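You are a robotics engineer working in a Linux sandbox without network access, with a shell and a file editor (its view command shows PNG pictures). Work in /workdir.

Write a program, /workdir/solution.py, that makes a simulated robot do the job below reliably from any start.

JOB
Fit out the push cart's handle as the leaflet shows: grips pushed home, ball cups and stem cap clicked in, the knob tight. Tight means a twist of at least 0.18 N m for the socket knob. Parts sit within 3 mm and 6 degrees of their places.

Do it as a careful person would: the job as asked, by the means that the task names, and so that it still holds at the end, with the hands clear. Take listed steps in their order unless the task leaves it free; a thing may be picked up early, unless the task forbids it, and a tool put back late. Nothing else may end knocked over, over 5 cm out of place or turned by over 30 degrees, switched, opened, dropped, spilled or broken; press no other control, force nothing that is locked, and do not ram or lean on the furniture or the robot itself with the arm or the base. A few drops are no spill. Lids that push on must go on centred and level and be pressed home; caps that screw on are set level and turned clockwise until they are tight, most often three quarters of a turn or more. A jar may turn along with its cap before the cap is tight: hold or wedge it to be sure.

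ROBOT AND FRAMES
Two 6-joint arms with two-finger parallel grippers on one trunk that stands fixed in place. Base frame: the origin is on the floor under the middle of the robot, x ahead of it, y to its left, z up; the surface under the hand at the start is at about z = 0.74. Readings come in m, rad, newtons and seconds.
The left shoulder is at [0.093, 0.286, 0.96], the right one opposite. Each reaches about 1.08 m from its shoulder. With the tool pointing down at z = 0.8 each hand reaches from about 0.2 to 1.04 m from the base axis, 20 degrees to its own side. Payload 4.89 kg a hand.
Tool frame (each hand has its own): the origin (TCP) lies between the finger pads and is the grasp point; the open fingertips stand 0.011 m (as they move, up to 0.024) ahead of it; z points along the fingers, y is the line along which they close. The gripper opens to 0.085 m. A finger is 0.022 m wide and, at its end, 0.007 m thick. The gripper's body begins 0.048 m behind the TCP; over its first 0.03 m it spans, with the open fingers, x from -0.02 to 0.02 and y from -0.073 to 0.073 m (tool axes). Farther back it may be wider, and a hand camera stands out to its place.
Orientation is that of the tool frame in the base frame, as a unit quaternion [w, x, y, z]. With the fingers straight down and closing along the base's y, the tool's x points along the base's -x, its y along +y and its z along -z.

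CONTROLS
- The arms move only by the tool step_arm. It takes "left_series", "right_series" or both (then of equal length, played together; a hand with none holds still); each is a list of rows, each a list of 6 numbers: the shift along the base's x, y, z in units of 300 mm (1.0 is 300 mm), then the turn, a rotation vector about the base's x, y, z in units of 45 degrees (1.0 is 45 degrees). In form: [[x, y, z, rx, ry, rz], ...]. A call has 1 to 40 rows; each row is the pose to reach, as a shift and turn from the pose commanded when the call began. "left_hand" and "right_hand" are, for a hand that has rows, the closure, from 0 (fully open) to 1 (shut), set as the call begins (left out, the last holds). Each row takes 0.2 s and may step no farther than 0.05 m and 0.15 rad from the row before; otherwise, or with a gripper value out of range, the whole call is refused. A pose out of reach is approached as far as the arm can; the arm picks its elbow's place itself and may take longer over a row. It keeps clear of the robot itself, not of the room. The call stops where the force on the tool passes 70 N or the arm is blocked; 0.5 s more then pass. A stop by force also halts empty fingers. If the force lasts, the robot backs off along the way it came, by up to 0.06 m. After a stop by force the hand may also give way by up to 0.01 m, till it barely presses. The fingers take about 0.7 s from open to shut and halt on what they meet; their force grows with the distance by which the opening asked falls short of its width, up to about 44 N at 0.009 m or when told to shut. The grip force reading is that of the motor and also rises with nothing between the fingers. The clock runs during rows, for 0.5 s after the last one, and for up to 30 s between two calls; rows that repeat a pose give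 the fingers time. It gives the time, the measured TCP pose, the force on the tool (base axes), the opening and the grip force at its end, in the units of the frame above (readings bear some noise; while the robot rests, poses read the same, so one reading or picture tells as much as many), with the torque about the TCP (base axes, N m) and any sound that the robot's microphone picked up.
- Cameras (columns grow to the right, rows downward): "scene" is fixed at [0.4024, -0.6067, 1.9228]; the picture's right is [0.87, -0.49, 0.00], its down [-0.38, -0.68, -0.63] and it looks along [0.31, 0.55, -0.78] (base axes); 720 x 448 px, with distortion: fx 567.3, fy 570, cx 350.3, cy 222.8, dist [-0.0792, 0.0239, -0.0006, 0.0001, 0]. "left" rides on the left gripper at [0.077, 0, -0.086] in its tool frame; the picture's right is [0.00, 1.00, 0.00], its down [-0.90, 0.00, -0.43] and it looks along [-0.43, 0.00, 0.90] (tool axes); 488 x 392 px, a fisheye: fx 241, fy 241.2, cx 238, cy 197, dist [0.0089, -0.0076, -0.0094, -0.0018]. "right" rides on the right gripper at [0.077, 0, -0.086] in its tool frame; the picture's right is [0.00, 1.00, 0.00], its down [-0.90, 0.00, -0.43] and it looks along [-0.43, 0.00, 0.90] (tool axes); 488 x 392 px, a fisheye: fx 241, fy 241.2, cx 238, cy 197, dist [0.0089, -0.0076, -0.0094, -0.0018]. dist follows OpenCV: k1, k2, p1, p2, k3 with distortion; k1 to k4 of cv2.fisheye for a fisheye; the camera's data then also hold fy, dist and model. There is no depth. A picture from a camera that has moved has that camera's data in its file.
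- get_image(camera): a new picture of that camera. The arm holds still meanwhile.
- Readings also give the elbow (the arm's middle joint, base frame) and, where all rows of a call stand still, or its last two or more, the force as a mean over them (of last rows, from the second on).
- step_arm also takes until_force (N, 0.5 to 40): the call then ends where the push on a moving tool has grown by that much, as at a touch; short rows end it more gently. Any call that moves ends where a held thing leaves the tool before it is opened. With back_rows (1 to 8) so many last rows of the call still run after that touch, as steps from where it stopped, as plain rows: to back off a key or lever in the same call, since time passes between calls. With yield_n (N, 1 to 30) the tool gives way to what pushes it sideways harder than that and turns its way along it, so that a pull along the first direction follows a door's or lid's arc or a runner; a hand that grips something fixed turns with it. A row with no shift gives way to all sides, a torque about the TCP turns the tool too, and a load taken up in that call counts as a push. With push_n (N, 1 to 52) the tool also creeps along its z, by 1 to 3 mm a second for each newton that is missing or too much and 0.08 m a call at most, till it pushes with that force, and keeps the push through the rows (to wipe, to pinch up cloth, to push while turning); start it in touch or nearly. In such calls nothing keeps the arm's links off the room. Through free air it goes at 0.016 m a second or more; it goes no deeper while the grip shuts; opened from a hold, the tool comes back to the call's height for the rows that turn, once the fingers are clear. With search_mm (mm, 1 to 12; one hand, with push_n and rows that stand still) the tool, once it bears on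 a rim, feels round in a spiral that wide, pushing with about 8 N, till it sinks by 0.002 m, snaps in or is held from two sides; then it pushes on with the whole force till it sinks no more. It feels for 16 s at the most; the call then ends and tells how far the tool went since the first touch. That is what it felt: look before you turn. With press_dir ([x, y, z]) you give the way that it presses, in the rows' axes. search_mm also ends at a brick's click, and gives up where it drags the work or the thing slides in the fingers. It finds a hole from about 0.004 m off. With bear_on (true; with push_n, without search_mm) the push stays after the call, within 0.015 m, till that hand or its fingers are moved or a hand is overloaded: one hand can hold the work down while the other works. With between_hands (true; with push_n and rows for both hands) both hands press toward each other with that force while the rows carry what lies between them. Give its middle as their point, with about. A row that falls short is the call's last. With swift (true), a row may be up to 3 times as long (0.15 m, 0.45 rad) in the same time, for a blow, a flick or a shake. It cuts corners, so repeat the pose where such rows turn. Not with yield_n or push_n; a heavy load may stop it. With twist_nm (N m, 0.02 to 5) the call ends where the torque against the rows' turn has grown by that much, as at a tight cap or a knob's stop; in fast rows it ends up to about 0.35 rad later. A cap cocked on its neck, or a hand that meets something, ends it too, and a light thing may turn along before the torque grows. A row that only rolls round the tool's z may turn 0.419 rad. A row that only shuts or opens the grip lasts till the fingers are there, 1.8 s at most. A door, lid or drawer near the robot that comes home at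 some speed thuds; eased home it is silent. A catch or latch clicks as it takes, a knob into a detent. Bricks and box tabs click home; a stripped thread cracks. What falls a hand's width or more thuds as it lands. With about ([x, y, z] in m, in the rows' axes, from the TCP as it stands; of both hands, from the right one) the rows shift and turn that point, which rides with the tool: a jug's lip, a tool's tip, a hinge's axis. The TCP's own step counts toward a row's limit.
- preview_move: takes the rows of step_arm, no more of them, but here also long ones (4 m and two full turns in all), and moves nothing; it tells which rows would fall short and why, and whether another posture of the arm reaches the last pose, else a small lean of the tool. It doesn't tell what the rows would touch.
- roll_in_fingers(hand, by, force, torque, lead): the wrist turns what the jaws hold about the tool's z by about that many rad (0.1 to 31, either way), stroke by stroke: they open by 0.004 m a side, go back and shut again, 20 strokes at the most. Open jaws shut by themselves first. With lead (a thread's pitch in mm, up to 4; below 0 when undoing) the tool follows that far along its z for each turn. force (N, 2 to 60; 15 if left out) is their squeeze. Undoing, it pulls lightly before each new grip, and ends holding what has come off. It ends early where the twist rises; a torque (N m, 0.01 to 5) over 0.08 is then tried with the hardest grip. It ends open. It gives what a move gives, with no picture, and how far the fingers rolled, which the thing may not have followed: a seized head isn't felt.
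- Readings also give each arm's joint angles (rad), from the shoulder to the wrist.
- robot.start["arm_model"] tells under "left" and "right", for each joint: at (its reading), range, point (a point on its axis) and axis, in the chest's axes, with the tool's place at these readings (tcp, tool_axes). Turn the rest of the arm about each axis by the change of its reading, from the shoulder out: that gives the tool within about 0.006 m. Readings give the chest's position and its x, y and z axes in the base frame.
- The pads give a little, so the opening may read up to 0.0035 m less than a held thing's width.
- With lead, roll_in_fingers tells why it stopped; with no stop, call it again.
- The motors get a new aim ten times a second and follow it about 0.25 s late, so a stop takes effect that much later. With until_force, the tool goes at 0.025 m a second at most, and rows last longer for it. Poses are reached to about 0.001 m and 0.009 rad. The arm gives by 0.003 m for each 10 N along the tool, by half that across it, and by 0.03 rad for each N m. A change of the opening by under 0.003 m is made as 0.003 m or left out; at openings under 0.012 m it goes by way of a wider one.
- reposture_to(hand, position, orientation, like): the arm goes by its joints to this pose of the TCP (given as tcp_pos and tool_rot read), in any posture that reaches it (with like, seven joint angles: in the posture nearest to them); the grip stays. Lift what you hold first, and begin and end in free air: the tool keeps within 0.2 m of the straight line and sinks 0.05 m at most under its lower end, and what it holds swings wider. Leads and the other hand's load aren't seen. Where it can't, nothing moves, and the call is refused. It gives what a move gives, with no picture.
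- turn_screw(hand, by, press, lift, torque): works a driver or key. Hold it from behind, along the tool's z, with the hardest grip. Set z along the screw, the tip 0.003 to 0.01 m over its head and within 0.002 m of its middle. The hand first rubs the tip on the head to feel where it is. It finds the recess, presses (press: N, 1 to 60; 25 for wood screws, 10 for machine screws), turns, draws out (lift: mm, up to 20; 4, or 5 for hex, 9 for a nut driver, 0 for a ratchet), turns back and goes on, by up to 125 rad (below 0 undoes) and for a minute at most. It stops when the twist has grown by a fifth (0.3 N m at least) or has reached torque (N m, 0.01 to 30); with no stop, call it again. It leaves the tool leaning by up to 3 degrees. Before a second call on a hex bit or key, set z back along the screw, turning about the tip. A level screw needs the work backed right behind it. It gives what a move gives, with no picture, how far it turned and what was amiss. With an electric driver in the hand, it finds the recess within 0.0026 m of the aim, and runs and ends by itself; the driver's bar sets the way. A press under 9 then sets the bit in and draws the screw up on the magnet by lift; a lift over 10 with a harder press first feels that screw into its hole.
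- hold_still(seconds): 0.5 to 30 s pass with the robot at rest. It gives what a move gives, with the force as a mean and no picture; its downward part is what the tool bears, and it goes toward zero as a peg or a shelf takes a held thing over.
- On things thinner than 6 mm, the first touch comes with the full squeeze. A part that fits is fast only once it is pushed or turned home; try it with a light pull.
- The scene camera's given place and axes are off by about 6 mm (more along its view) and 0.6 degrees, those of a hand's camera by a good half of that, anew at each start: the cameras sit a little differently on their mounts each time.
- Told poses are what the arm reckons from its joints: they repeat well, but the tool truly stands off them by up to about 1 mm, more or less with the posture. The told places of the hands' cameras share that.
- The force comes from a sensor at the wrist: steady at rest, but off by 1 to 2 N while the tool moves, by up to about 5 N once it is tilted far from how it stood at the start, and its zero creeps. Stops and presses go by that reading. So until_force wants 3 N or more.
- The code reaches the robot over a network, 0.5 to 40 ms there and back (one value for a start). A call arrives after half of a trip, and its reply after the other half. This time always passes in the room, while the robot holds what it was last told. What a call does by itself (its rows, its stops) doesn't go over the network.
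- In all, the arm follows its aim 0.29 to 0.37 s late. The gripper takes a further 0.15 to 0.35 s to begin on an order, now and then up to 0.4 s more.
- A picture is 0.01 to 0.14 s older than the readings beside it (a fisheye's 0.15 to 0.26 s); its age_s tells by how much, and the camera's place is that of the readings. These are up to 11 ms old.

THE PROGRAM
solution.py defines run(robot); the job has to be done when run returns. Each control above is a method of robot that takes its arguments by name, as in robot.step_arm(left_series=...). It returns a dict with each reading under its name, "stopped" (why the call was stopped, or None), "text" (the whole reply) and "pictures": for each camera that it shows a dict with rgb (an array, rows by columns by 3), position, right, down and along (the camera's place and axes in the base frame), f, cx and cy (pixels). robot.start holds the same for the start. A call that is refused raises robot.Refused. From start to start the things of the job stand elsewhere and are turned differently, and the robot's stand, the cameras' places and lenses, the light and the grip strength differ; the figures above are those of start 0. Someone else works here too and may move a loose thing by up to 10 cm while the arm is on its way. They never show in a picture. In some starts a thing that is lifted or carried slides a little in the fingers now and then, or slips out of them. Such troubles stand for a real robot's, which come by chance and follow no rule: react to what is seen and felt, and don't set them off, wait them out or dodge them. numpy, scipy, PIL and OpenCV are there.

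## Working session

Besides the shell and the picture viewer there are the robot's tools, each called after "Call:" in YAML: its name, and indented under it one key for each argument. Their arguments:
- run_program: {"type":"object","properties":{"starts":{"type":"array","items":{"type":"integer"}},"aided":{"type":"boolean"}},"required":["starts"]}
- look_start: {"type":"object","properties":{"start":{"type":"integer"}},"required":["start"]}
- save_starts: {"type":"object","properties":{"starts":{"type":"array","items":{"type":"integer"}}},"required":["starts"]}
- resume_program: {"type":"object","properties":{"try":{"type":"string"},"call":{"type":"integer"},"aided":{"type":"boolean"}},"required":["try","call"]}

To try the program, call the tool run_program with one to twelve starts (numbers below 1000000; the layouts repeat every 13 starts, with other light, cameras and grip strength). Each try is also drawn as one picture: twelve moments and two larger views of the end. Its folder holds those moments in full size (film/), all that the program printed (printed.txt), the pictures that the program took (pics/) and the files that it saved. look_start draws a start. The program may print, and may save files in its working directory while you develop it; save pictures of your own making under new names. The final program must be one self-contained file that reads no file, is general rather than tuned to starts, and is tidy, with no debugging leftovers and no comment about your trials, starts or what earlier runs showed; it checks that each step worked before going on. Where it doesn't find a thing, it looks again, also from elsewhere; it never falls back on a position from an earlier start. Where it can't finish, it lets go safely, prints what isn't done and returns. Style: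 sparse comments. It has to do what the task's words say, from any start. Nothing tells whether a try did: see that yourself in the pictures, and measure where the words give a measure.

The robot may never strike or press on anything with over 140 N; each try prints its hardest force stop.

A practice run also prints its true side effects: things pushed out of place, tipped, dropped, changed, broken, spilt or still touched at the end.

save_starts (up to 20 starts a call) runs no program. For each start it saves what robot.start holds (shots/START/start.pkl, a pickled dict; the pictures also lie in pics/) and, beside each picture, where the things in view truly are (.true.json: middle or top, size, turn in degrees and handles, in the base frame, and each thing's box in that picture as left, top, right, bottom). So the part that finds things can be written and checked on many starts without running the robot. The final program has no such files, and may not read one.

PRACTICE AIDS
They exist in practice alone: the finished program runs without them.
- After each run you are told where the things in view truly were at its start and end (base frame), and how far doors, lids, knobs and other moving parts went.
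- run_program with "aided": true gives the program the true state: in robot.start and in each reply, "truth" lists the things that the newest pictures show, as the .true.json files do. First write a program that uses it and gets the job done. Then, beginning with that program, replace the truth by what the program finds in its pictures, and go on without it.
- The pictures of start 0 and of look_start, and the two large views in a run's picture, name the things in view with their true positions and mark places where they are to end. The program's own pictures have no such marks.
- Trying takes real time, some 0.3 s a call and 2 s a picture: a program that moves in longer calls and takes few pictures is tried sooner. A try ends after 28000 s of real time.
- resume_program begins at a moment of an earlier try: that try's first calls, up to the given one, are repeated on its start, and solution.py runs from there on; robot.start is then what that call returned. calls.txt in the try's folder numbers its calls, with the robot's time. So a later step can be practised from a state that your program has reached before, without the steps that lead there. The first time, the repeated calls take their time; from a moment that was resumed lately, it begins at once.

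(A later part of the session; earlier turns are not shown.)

```bash
cd /workdir && cat p7_job.py
```

```text
# ---------------------------------------------------------------- the job

FAR_CORNER = np.array([1.12, 0.6])
SEARCH_ORDER = [BALLS, LIDS, SOCKETS, CAPS, CUPS, BRUSHES, TEES, PENCILS, HOLDERS, GRIPS, TUBES, KNOBS]
GRIP_LANES = Shape([slab(BAR_X - 35, BAR_X + 35, -BAR_END - 125, BAR_END + 125, -50, 60)])
TIGHT_TWIST = 0.3
SURE = 0.66


def vantage(x, y, z, yaw=0, pitch=0):
    return frame([x, y, z], pointing(yaw * DEG, pitch * DEG))


def upright(part):
    """A part's pose; for a tee in its rack, without the lean that the jaws will take out of it."""
    if part.kind is not TEES or part.fallen:
        return part.pose
    return pivoted(part.pose, swing(part.pose[:3, 2], UP), np.array(TEES.hold) * MM)


def in_place(kind, pose, goal):
    """Whether a part is seen in its seat; a tee has play in its hole."""
    axis = 0 if kind is GRIPS else 2
    lean = 0 if kind is BALLS else np.arccos(min(abs(pose[:3, axis] @ goal[:3, axis]), 1))
    off = norm(carry(pose, kind.shape.middle) - carry(goal, kind.shape.middle))
    play = 1.6 if kind is TEES else 1
    return off < 3.3 * play * MM and lean < 5.5 * play * DEG


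class Job:
    def __init__(self, robot):
        self.rig = Rig(robot)
        self.hands = self.rig.hands
        self.parts, self.fixtures, self.console = [], [], {}
        self.corner = AREA_LOW

    @property
    def bench(self):
        return BENCHTOP, frame([*self.corner, BENCH])

    def things(self, hand=None, but=(), loose=True):
        console = self.console.get(hand or self.hands[0])
        return [(shape, console) for shape in (BODY, BOARD, STUDS) if console is not None] + self.fixtures + [
            (part.kind.shape, part.pose) for part in self.parts
            if part not in but and not part.lost and (loose or part.seated)]

    def filled(self, kinds):
        return [(kind.shape, self.console[self.hands[0]] @ seat) for kind in kinds for seat in kind.seats]

    def plan_seating(self, part, seat, things):
        if part.fallen and part.kind not in PEGS:
            return None
        goals = {hand: self.console[hand] @ seat for hand in self.hands}
        return next(plan_moves(self.hands, part, [goals], things, True), None)

    # ------------------------------------------------------------ looking

    def first_look(self):
        views = []
        for x, apart in ((0.8, 0.28), (0.7, 0.2), (0.88, 0.38)):
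            self.rig.move_both([vantage(x, 0.12 + hand.sign * apart, 0.97) for hand in self.hands])
            views += [hand.look() for hand in self.hands]
            rough = spot(views, CONSOLE, frame(DECK * UP, yaw=-45 * DEG), 90 * DEG, cell=4 * MM, most=1)
            if rough:
                return views, rough[0][0]
        raise DeadEnd("the console was not found")

    def survey(self):
        """Measures the console with each hand's camera, and finds the parts."""
        left, right = self.hands
        views, console = self.first_look()
        close = {left: [vantage(0.03, 0.04, 0.11), vantage(0.03, 0.03, 0.1, -80), vantage(0.07, 0.03, 0.1, -10, 28),
                        vantage(-0.01, 0.11, 0.1, 70)],
                 right: [vantage(0.025, -0.075, 0.11, 10), vantage(0.01, -0.065, 0.11, 90),
                         vantage(0.07, -0.07, 0.11, 25, 28), vantage(-0.01, -0.15, 0.11, -50)]}
        wide = {left: [vantage(0.92, 0.42, 0.92, 0, 20), vantage(0.72, 0.38, 0.93)],
                right: [vantage(0.92, -0.24, 0.93, 0, 25), vantage(0.72, -0.25, 0.95, -20)]}
        for near, far in ((left, right), (right, left)):
            own = []
            for pose, other in itertools.zip_longest(close[near], wide[far]):
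                goals = {near: console @ pose, far: far.tool if other is None else other}
                self.rig.move_both([goals[left], goals[right]])
                own.append(near.look())
                views += own[-1:] + ([] if other is None else [far.look()])
            measured = calibrate(own, console)
            if measured is None:
                raise Trouble("the console was not seen clearly")
            self.console[near] = measured
            log("calibration", near.side, measured[:3, 3], near.eye.seat * 1e3)
        self.corner = spot_bench_corner(views)
        for kind in SEARCH_ORDER:
            poses = find(views, kind, self.things(), self.corner, FAR_CORNER, len(kind.seats))
            self.parts += [Part(kind, pose) for pose in poses]
            self.parts += [Part(kind, console, lost=True) for _ in kind.seats[len(poses):]]
        self.fixtures += spot_leaflet(views, self.things())
        for kinds, margin, height in (([BALLS], 24, 12), (PEGS, 21, 20)):
            row = [part.pose for part in self.parts if part.kind in kinds and not part.lost]
            self.fixtures += [rack_under(row, margin, height)] if len(row) > 1 else []
        log("missing", [part.kind.name for part in self.parts if part.lost])
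        return True

    def look_from(self, hand, pose, avoid=()):
        self.travel(hand, pose, OPEN, avoid=avoid)
        return hand.look()

    def look_around(self, part, place, height):
        """Looks at a place from three sides, and keeps clear of the part whichever way up it may be there."""
        hands = sorted(self.hands, key=lambda hand: abs(hand.base[1] - place[1]))
        tall = np.ptp(part.kind.shape.points[:, 2])
        space = Shape([rod(45, 0, max(place[2] - BENCH + tall / 2, tall) / MM)]), frame([*place[:2], BENCH])
        return [self.look_from(hand, pose, [space])
                for hand, pose in viewpoints(hands, place, self.things(but=[part]), space, height)]

    def inspect(self, part, place, guesses=()):
        """Looks closely at a place; returns the part's pose if it is there, and how sure that is."""
        known, views = self.things(but=[part]), self.look_around(part, place, 0.065)
        pose, support = fit_anyhow(views, part.kind, known, self.bench, place, guesses) if len(views) > 1 else (None, 0)
        log("inspected", part.kind.name, place, len(views), None if pose is None else (carry(pose, part.kind.shape.middle).round(4).tolist(), round(tilt_of(pose))), keep(part, place, known, len(views)))
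        [show(view, [] if pose is None else [(part.kind.shape, pose)], f"inspect{k}") for k, view in enumerate(views)]
        return pose, support

    def search(self, part, views=()):
        """Finds a part again, near where it was or else anywhere on the bench; returns whether it did."""
        kind, near, views, tried, best = part.kind, part.middle[:2], list(views), [], 0
        part.lost = part.strayed = True
        for reach in (0.18, 1.0):
            if reach < 1:
                views += self.look_around(part, np.r_[np.clip(near, self.corner, [0.92, 0.56]), BENCH + 0.02], 0.16)
            else:
                views += [self.look_from(self.hands[y < 0.09], vantage(x, y, 0.96, 0, pitch))
                          for y in (0.45, 0.22, -0.02, -0.26) for x, pitch in ((0.7, 0), (0.9, 20))]
            low, high = np.maximum(near - reach, self.corner), np.minimum(near + reach, FAR_CORNER)
            for lead in leads(views, kind, self.things(), self.bench, low, high):
                if best < SURE and all(norm(lead - other) > 0.025 for other in tried):
                    tried.append(lead)
                    pose, support = self.inspect(part, lead)
                    if support > best:
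                        part.pose, best = pose, support
            if best > (SURE if kind.shape.colour == "dark" and part.fallen else 0):
                break
        part.lost = not best
        note("refound", self.hands[0], part) if best else 0
        return not part.lost

    def sight(self, hand, part):
        """Looks at a loose part from where the hand is; returns whether it is about where it was."""
        view, before = hand.look(), part.middle
        pose, quality = refine([view], part.kind, part.pose, self.things(hand, [part]), 5)
        log("sighted", part.kind.name, between(part.pose, pose) * 1e3, round(quality, 2))
        show(view, [(part.kind.shape, pose)], "take")
        if quality > 0.35:
            part.pose = pose
            return norm(part.middle - before) < 5 * MM
        hover, opening, labelled = hand.tool, hand.width, part.pose
        unmoved = self.search(part, [view]) and norm(part.middle - before) <= 5 * MM
        if not unmoved or part.kind not in RACKED or part.fallen:
            return False
        part.pose = frame(part.pose[:3, 3], turn(swing(labelled[:3, 2], part.pose[:3, 2])) @ labelled[:3, :3])
        self.travel(hand, hover, opening)
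        return True

    # ------------------------------------------------------------ carrying

    def travel(self, hand, goal, opening=None, avoid=()):
        for other in self.hands:
            if other is not hand and norm(between(other.tool, other.home)[:3]) > 0.02:
                self.hop(other, other.home, avoid=avoid)
        self.hop(hand, goal, opening, 2, avoid)

    def hop(self, hand, goal, opening=None, rest=0, avoid=()):
        things = [*self.things(hand, [hand.part]), *avoid]
        if hand.part:
            hand.follow(low_route(hand, goal, things, self.corner[0]) + [goal] * (rest + 1))
        else:
            corners = high_route(hand, goal, max(hand.width, opening or 0), things)
            hand.move(*corners, opening=opening, stride=0.045, rest=rest)

    def take(self, part, plan):
        hand, kind = plan.hand, part.kind
        grasp = upright(part) @ plan.spin @ plan.grasp
        top = carry(part.pose, kind.shape.points)[:, 2].max()
        self.travel(hand, shifted(grasp, max(top + 0.036 - grasp[2, 3], 0.03) * UP), plan.opening)
        if not self.sight(hand, part):
            raise Trouble(f"the {kind.name} has moved")
        grasp = upright(part) @ plan.spin @ plan.grasp
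        above = shifted(grasp, (hand.tool[2, 3] - grasp[2, 3] - 0.006) * UP)
        hand.move(above)
        if plan.room < 3 * MM or part.fallen:
            hand.settle(above)
        slim = kind in (TEES, PENCILS) and 60 < tilt_of(part.pose) < 120
        for _ in range(2):
            if hand.tool[2, 3] - grasp[2, 3] > (-1 if slim else 2) * MM:
                hand.feel(shifted(grasp, -4 * MM * slim * UP), 5 if slim else 6, 5 * MM if slim else 0.01)
        caught = hand.tool[2, 3] - grasp[2, 3] < (8 if part.fallen and kind in (TUBES, SOCKETS) else 3) * MM
        if caught:
            hand.jaws(26 * MM if kind is GRIPS else 0)
            log("grasp miss", between(hand.tool, grasp) * 1e3, hand.width)
            caught = hand.grips(kind)
        if not caught:
            part.failures.append(grasp)
            hand.jaws(plan.opening)
            hand.move(above)
            raise Trouble(f"the {kind.name} was not caught")
        part.pose = part.pose @ plan.spin
        hand.part, hand.held = part, inv(hand.tool) @ part.pose
        hand.held[1, 3] -= (inv(hand.tool) @ grasp)[1, 3]
        note("grasped", hand)
        if kind not in PEGS or part.fallen:
            shift = way_clear(hand, part, self.things(hand, [part]))
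            if shift.any():
                log("drawing out", shift * 1e3)
                hand.move(shifted(hand.tool, 2 * MM * UP), shifted(hand.tool, shift), stride=0.01)
        hand.move(shifted(hand.tool, (0.024 if kind in PEGS else 0.012) * UP), stride=0.012)

    def check_hold(self, hand, refit=refit_held):
        """Looks how the part sits in the fingers; returns the picture and how well the part was seen."""
        view, part = hand.look(), hand.part
        held, support = refit(view, part.kind, hand.held, self.things(hand, [part]))
        log("held", between(hand.held, held) * 1e3, round(support, 2))
        note("aim", hand)
        hand.held = held
        return view, support

    def let_go(self, hand):
        part = hand.part
        part.pose, hand.part = hand.tool @ hand.held, None
        hand.jaws((part.kind.width + 6) * MM)
        hand.move(*raised(hand.tool, 15, 45), stride=0.02, rest=2)

    def set_down(self, hand, goal):
        """Puts the held part on the bench or back in its rack."""
        part = hand.part
        self.travel(hand, shifted(goal, 0.035 * UP) @ inv(hand.held))
        self.check_hold(hand)
        hand.move(shifted(goal, 0.025 * UP) @ inv(hand.held))
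        hand.feel(shifted(goal, -0.008 * UP) @ inv(hand.held), 4)
        self.let_go(hand)
        part.lost = part.fallen or abs(part.pose[2, 3] - goal[2, 3]) > 4 * MM
        part.pose = frame([*part.pose[:2, 3], goal[2, 3]], goal[:3, :3])

    def free_places(self, part, things):
        """Places on the bench that stay clear of the whole job, the nearest first."""
        kind, console = part.kind, self.console[self.hands[0]]
        seat = console @ kind.seats[0]
        things = things + self.filled(STEPS)
        if not all(other.seated for other in self.parts if other.kind is GRIPS):
            things.append((GRIP_LANES, console))
        length, size = [kind.shape.radius] * 2 if kind in PEGS else np.ptp(kind.shape.points[:, :2], axis=0) / 2
        low = self.corner + [size, length] + 0.02 + 0.05 * (part.fallen or kind is BALLS)
        grid = np.dstack(np.meshgrid(*map(np.arange, low, (1.0, 0.56 - length), (0.015, 0.015)))).reshape(-1, 2)
        body = [end * (length - size) * seat[:3, 0] + (BENCH + z) * UP for end in (-1, 1) for z in (0.008, 0.03, 0.055)]
        room = np.min([shape.distances(pose, np.c_[grid, np.zeros(len(grid))] + point, 0.15)
                       for shape, pose in things for point in body], 0) - size
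        cost = norm(grid - part.middle[:2], axis=1) + 0.5 * norm(grid - seat[:2, 3], axis=1) \
            + 6 * np.maximum((0.08 if part.fallen else 0.04) - room, 0)
        spots = [grid[k] for k in np.argsort(cost) if room[k] > (-0.015 if kind in PEGS else 0.012)]
        return [dict.fromkeys(self.hands, frame([*xy, BENCH], seat[:3, :3])) for xy in spots[:90:6] + spots[90:390:20]]

    def plan_aside(self, part, things, roundabout=False):
        """A move that turns a fallen part up or makes a part ready to fit; if roundabout, one that leads to that."""
        kind = part.kind
        later = things + self.filled(STEPS[:STEPS.index(kind)])
        plans = plan_moves(self.hands, part, self.free_places(part, things), things, False)
        for plan in itertools.islice(plans, 4 if roundabout else None):
            moved = Part(kind, plan.goal)
            if (moved.fallen and tilt_of(moved.pose) < tilt_of(part.pose) - 40
                    or self.plan_seating(moved, kind.seats[0], later) or roundabout and self.plan_aside(moved, things)):
                return plan
        return None

    def set_aside(self, part):
        """Moves a part to a free place; returns whether there was a way to."""
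        things = self.things(but=[part])
        plan = self.plan_aside(part, things) or part.fallen and self.plan_aside(part, things, True)
        if plan:
            log("===== aside", part.kind.name, plan.hand.side, round(plan.room * 1e3, 1), plan.goal[:3, 3], pitches(part, plan), round(tilt_of(plan.goal)))
< truncated lines 279-307 >
...st=1)
        if not hand.feel(*raised(beside, -14), 3, 1.5 * MM):
            raise Trouble(f"the {kind.name} does not sit in the fingers as it should")
        log("foot", round(self.short(hand, goal) - kind.entry, 1))
        hand.held = shifted(hand.held, (kind.entry - self.short(hand, goal)) * MM * UP @ hand.tool[:3, :3])
        hand.move(*raised(hand.tool, 8), lined_up(kind, goal) @ inv(hand.held), stride=0.01, rest=2)

    def aim(self, hand, goal, again):
        """Looks at the held part over its goal; returns the goal as this picture has it."""
        part, console, taken = hand.part, self.console[hand], hand.held
        view, support = self.check_hold(hand, refit_peg if part.kind in PEGS else refit_held)
        if part.kind in PEGS and (again or not support):
            self.feel_foot(hand, goal)
            view, support = self.check_hold(hand, partial(refit_peg, felt=True))
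        elif norm(between(taken, hand.held)[:3]) > 8 * MM:
            self.travel(hand, lined_up(part.kind, goal) @ inv(hand.held))
            view, support = self.check_hold(hand)
        held = (part.kind.shape, view.tool @ hand.held)
        seen, sure = fit_pose([view], CONSOLE, console, steps(x=0.7, y=0.7, z=0.2), (2, 2),
                              self.things(hand, [part])[3:] + [held])
        log("console", between(console, seen) * 1e3, round(sure, 2))
        show(view, [held, (CONSOLE, seen)], "aim")
        if support < 0.35:
            raise Trouble(f"the {part.kind.name} does not sit in the fingers as it should")
        return seen @ inv(console) @ goal if sure > 0.4 else goal

    def enter(self, hand, goal):
        """Leads the held part into its seat till it bears; returns the goal as last seen."""
        kind = hand.part.kind
        way = way_out(kind, goal)
        enough = {GRIPS: kind.entry - 8, KNOBS: 7.4, LIDS: 3, BALLS: 3}.get(kind, kind.entry / 2)
        for attempt, (ahead, aside) in enumerate(((0, 0), (0, 0), (1.6, 0), (-1.6, 0), (0, 1.2), (0, -1.2))):
            start = lined_up(kind, goal) @ inv(hand.held)
            hand.move(start, stride=0.01, rest=2) if attempt else self.travel(hand, start)
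            side = hand.tool[:3, 1]
            seen = shifted(self.aim(hand, goal, attempt > 0), (ahead * np.cross(side, way) + aside * side) * MM)
            home = seen @ inv(hand.held)
            mouth = shifted(home, way * (kind.entry + 2.5) * MM)
            self.rig.snaps = 0
            touched = hand.feel(mouth, 5)
            if not touched:
                hand.settle(mouth)
                depth = {GRIPS: kind.entry - 15}.get(kind, -6) * MM
                touched = kind is TEES and hand.feel(shifted(home, way * (kind.entry - 4) * MM), 3, 1.5 * MM)
                touched = touched or hand.feel(shifted(home, way * depth), 8 if kind is GRIPS else 4)
            log("first touch", touched, round(self.short(hand, seen), 2), between(hand.tool, home) * 1e3)
            if self.short(hand, seen) > enough and kind is not TEES:
                with suppress(Trouble):    # a part that slips here may well be in its seat; the next look tells
                    hand.search(-way, min(4 + 2 * attempt, 8))
                log("searched", round(self.short(hand, seen), 2), between(hand.tool, home) * 1e3)
            if self.short(hand, seen) <= enough and (touched or kind is GRIPS):
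                return seen
            hand.move(shifted(hand.tool, way * max(kind.entry + 8 - self.short(hand, seen), 8) * MM), stride=0.005)
        hand.part.failures.append(goal @ inv(hand.held))
        raise Trouble(f"the {kind.name} did not go in")

    def gap_left(self, hand, part, goal):
        """Looks how far a grip that has been let go is from its collar."""
        view, way = hand.look(), way_out(GRIPS, goal)
        freedom = [np.r_[way * MM, 0, 0, 0]] + steps(x=0.4, z=0.3, rx=0.3, rz=0.3)
        pose, support = fit_pose([view], GRIP, goal, freedom, (40, 2), self.things(hand, [part]))
        log("gap", round(between(goal, pose)[:3] @ way * 1e3, 1), round(support, 2), _true(GRIPS, goal[:3, 3]) and _true(GRIPS, goal[:3, 3])["centre"])
        show(view, [(GRIP, pose)], "gap")
        if support < 0.5:
            guesses = [shifted(goal, way * out * MM) for out in range(0, 100, 15)]
            pose, _ = self.inspect(part, carry(guesses[2], GRIP.middle), guesses)
        if pose is None or norm(np.cross(between(goal, pose)[:3], way)) > 5 * MM:
            part.lost = True
            raise Trouble("the foam grip is not on the bar")
        return between(goal, pose)[:3] @ way

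    def push_home(self, hand, goal):
        """Pushes a grip up to its collar, with a fresh hold as long as a gap shows and shrinks."""
        part, way, held, gap = hand.part, way_out(GRIPS, goal), hand.held, np.inf
        for _ in range(5):
            with suppress(Trouble):
                hand.jaws(0)
                beyond = shifted(hand.tool, -way * (self.short(hand, goal) + 18) * MM)
                stopped = hand.feel(beyond, 32)
                # The arm eases off after a stop and takes the grip along, so it bears on again while the jaws open.
                hand.play([shifted(hand.tool, -way * 4 * MM)] * 2, start=None if stopped else beyond)
            log("pushed", round(self.short(hand, goal), 2))
            self.let_go(hand)
            before, gap = gap, self.gap_left(hand, part, goal)
            if gap < (4 if before - gap < 0.7 * MM else 2.2) * MM:
                return
            part.pose = shifted(goal, gap * way)
            self.travel(hand, *raised(part.pose @ inv(held), 45), (GRIPS.width + 12) * MM)
            hand.move(part.pose @ inv(held), stride=0.01, rest=2)
            hand.part = part
        self.let_go(hand)
        raise DeadEnd("a foam grip does not go home")

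    def click_in(self, hand, goal):
        """Presses a cup or the cap till it snaps: first in the jaws, then with the fingertips on its top."""
        kind = hand.part.kind
        hand.push(-UP, 28, 8 * MM)
        log("pressed", round(self.short(hand, goal), 2), self.rig.snaps)
        self.let_go(hand)
        opening = 26 * MM if kind is CUPS else 0
        top = carry(goal, kind.shape.points)[:, 2].max() + finger_joints(opening)[1] * MM
        pose = frame([*goal[:2, 3], top], turn(swing(hand.tool[:3, 2], -UP)) @ hand.tool[:3, :3])
        for force in (28, 38):
            if not self.rig.snaps:
                hand.move(*raised(pose, 14), opening=opening, stride=0.01, rest=3)
                hand.push(-UP, force, 16 * MM)
                log("fingertips", (hand.tool[2, 3] - top) / MM, self.rig.snaps)
                hand.move(*raised(pose, 35), stride=0.02, rest=2)

    def tighten(self, hand, goal):
        """Turns the knob down a lobe at a time, and the last of the way by degrees."""
        grasp, aim = inv(hand.held), hand.tool
        start = frame([*goal[:2, 3], (hand.tool @ hand.held)[2, 3]], goal[:3, :3])
        idle = hand.reading("wrist_torque")[2]

        def pose(angle, down=0.0):
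            return shifted(start, -(min(0.15 * stroke, 3) + down) * MM * UP) @ frame(yaw=-angle * DEG) @ grasp

        for stroke in range(50):
            angle = 0
            while angle < 70:
                arc = [pose(a, 1.5 * (stroke < 3)) for a in np.arange(72, angle, -6)[::-1]]
                stopped = hand.play(arc + [pose(72)], start=aim, twist_nm=0.25)
                aim, angle = (hand.tool, yaw_of(grasp @ inv(hand.tool) @ start) / DEG) if stopped else (pose(72), 72)
                twists = []
                while stopped and (len(twists) < 3 or twists[-1] > 0.11) and len(twists) < 20:
                    angle += 1.2
                    hand.play([pose(angle)] * 3, start=aim)
                    aim = pose(angle)
                    twists.append(hand.reading("wrist_torque")[2] - idle)
                    log("twist", stroke, round(angle, 1), round(twists[-1], 2))
                    if sum(twists[-2:]) / 2 > TIGHT_TWIST:
                        self.let_go(hand)
                        return
            hand.jaws((KNOBS.width + 8) * MM)
            idle = (idle + hand.reading("wrist_torque")[2]) / 2
            hand.play([pose(a) for a in np.linspace(angle, 0, 12)[1:]], start=aim)
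            aim = pose(0)
            hand.jaws(0)
            if not hand.grips(KNOBS):
                raise Trouble("the knob came off its stud")
        self.let_go(hand)
        raise DeadEnd("the knob does not get tight")

    def seat(self, part, plan):
        hand, kind, goal = plan.hand, part.kind, plan.goal
        if kind is KNOBS:
            goal = stroke_start(hand, goal, plan.grasp, self.things(hand, [part]))
        goal = self.enter(hand, goal)
        fasten = {GRIPS: self.push_home, CAPS: self.click_in, CUPS: self.click_in, KNOBS: self.tighten}.get(kind)
        fasten(hand, goal) if fasten else self.let_go(hand)
        if kind is KNOBS:
            goal = frame(goal[:3, 3], part.pose[:3, :3])
        elif kind is not GRIPS:
            self.confirm(hand, part, goal)
        note("done", hand, part)
        part.pose, part.seated = goal, True

    def confirm(self, hand, part, goal):
        """Looks whether a part that has been let go sits in its seat; in doubt, from all sides."""
        kind, view, others = part.kind, hand.look(), self.things(hand, [part])
        pose, support = fit_pose([view], kind.shape, goal, steps(x=0.5, y=0.5, z=0.3, rx=1, ry=1), (2, 2), others)
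        coloured = view.filling(kind.shape, pose, others)[1]
        log("seated", between(goal, pose) * 1e3, round(coloured, 2), round(support, 2))
        show(view, [(kind.shape, pose)], "done")
        heard = self.rig.snaps or kind not in (CAPS, CUPS)
        if heard and support > (0.4 if kind is TEES else 0.55) and coloured > 0.35 and in_place(kind, pose, goal):
            return
        pose, _ = self.inspect(part, carry(goal, kind.shape.middle), [goal])
        if pose is None or part.kind is not BALLS and pose[2, 2] < 0 or not in_place(kind, pose, goal):
            part.pose, part.lost, part.strayed = goal if pose is None else pose, pose is None, True
            raise Trouble(f"the {kind.name} does not sit in its place")

    # ------------------------------------------------------------ the steps

    def advance(self, kind, seat):
        """Fits a part to the seat and returns True, or else moves one thing that stands in the way of that."""
        loose = sorted((part for part in self.parts if part.kind is kind and not part.seated),
                       key=lambda part: -part.strayed - part.pose[1, 3] * (np.sign(seat[1, 3]) if kind is GRIPS else 1))
        if not loose:
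            part = Part(kind, self.console[self.hands[0]] @ seat)
            if not self.search(part):
                raise DeadEnd(f"no {kind.name} was found")
            self.parts.append(part)
            return False
        movable = [part for part in self.parts if not part.seated and (part.kind not in RACKED or part.strayed)]
        for part in loose:
            plan = self.plan_seating(part, seat, self.things(but=[part]))
            if plan and not crowding(part, plan, [other for other in movable if other is not part], 3 * MM):
                log("=====", kind.name, plan.hand.side, round(plan.room * 1e3, 1), round(plan.cost, 2), pitches(part, plan))
                self.take(part, plan)
                self.seat(part, plan)
                return True
            if part.fallen and not plan and self.set_aside(part):
                return False
        for move, part in itertools.product((self.set_aside, self.drag), loose):
            others = [other for other in movable if other is not part]
            plan = self.plan_seating(part, seat, self.things(but=movable + [part]))
            crowd = crowding(part, plan, others, ROOMY) if plan else []
            if any(map(move, crowd + [part] * (part in movable))):
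                return False
        raise DeadEnd(f"there is no way to get at the {kind.name}")

    def free_hemmed(self):
        """Moves a part aside that earlier steps would hem in; returns whether none is left."""
        for part in self.parts:
            earlier = self.filled(STEPS[:STEPS.index(part.kind)])
            if part.kind not in RACKED and clearance(part.kind.shape.points, [part.pose], earlier, 0.05) < 0.045:
                plan = self.plan_seating(part, part.kind.seats[0], self.things(loose=False) + earlier)
                if (plan is None or plan.room < 4 * MM) and self.set_aside(part):
                    return False
        return True

    def put_away(self, hand):
        """Puts down what a hand still holds after a mishap."""
        part = hand.part
        if not hand.grips(part.kind):
            part.pose, part.lost, hand.part = hand.tool @ hand.held, True, None
            note("dropped", hand, part)
            return
        hand.move(shifted(hand.tool, 0.02 * UP))
        things = self.things(but=[part])
        places = [] if part.kind in RACKED else self.free_places(part, things)
        plan = next(plan_moves(self.hands, part, places, things, False), None)
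        self.set_down(hand, plan.goal if plan else part.pose)

    def recover(self):
        for hand in self.hands:
            if hand.part:
                self.put_away(hand)
        for part in [part for part in self.parts if part.lost]:
            if not self.search(part):
                self.parts.remove(part)

    def persist(self, step, *arguments):
        """Repeats a step until it reports that it is done, and clears up after each mishap."""
        reason = "it makes no headway"
        for _ in range(12):
            try:
                self.recover()
                if step(*arguments):
                    return
            except Trouble as trouble:
                log("TROUBLE", trouble)
                reason = trouble
        raise DeadEnd(reason)

    def withdraw(self):
        """Leaves both hands empty and clear of the work."""
        for hand in self.hands:
            with suppress(Trouble):
                if hand.part:
                    self.put_away(hand)
            with suppress(Trouble):
                if hand.part:
                    hand.feel(shifted(hand.tool, (BENCH - hand.tool[2, 3]) * UP), 4, 0.01)
                    self.let_go(hand)
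            with suppress(Trouble):
                self.hop(hand, hand.home)


def run(robot):
    job = Job(robot)
    remaining = [(kind, seat) for kind in STEPS for seat in kind.seats]
    try:
        job.persist(job.survey)
        job.persist(job.free_hemmed)
        while remaining:
            job.persist(job.advance, *remaining[0])
            remaining.pop(0)
    except DeadEnd as reason:
        print(f"Stopped: {reason}. Not fitted: {', '.join(kind.name for kind, _ in remaining)}.")
    else:
        print("The handle is fitted out.")
    finally:
        job.withdraw()
```

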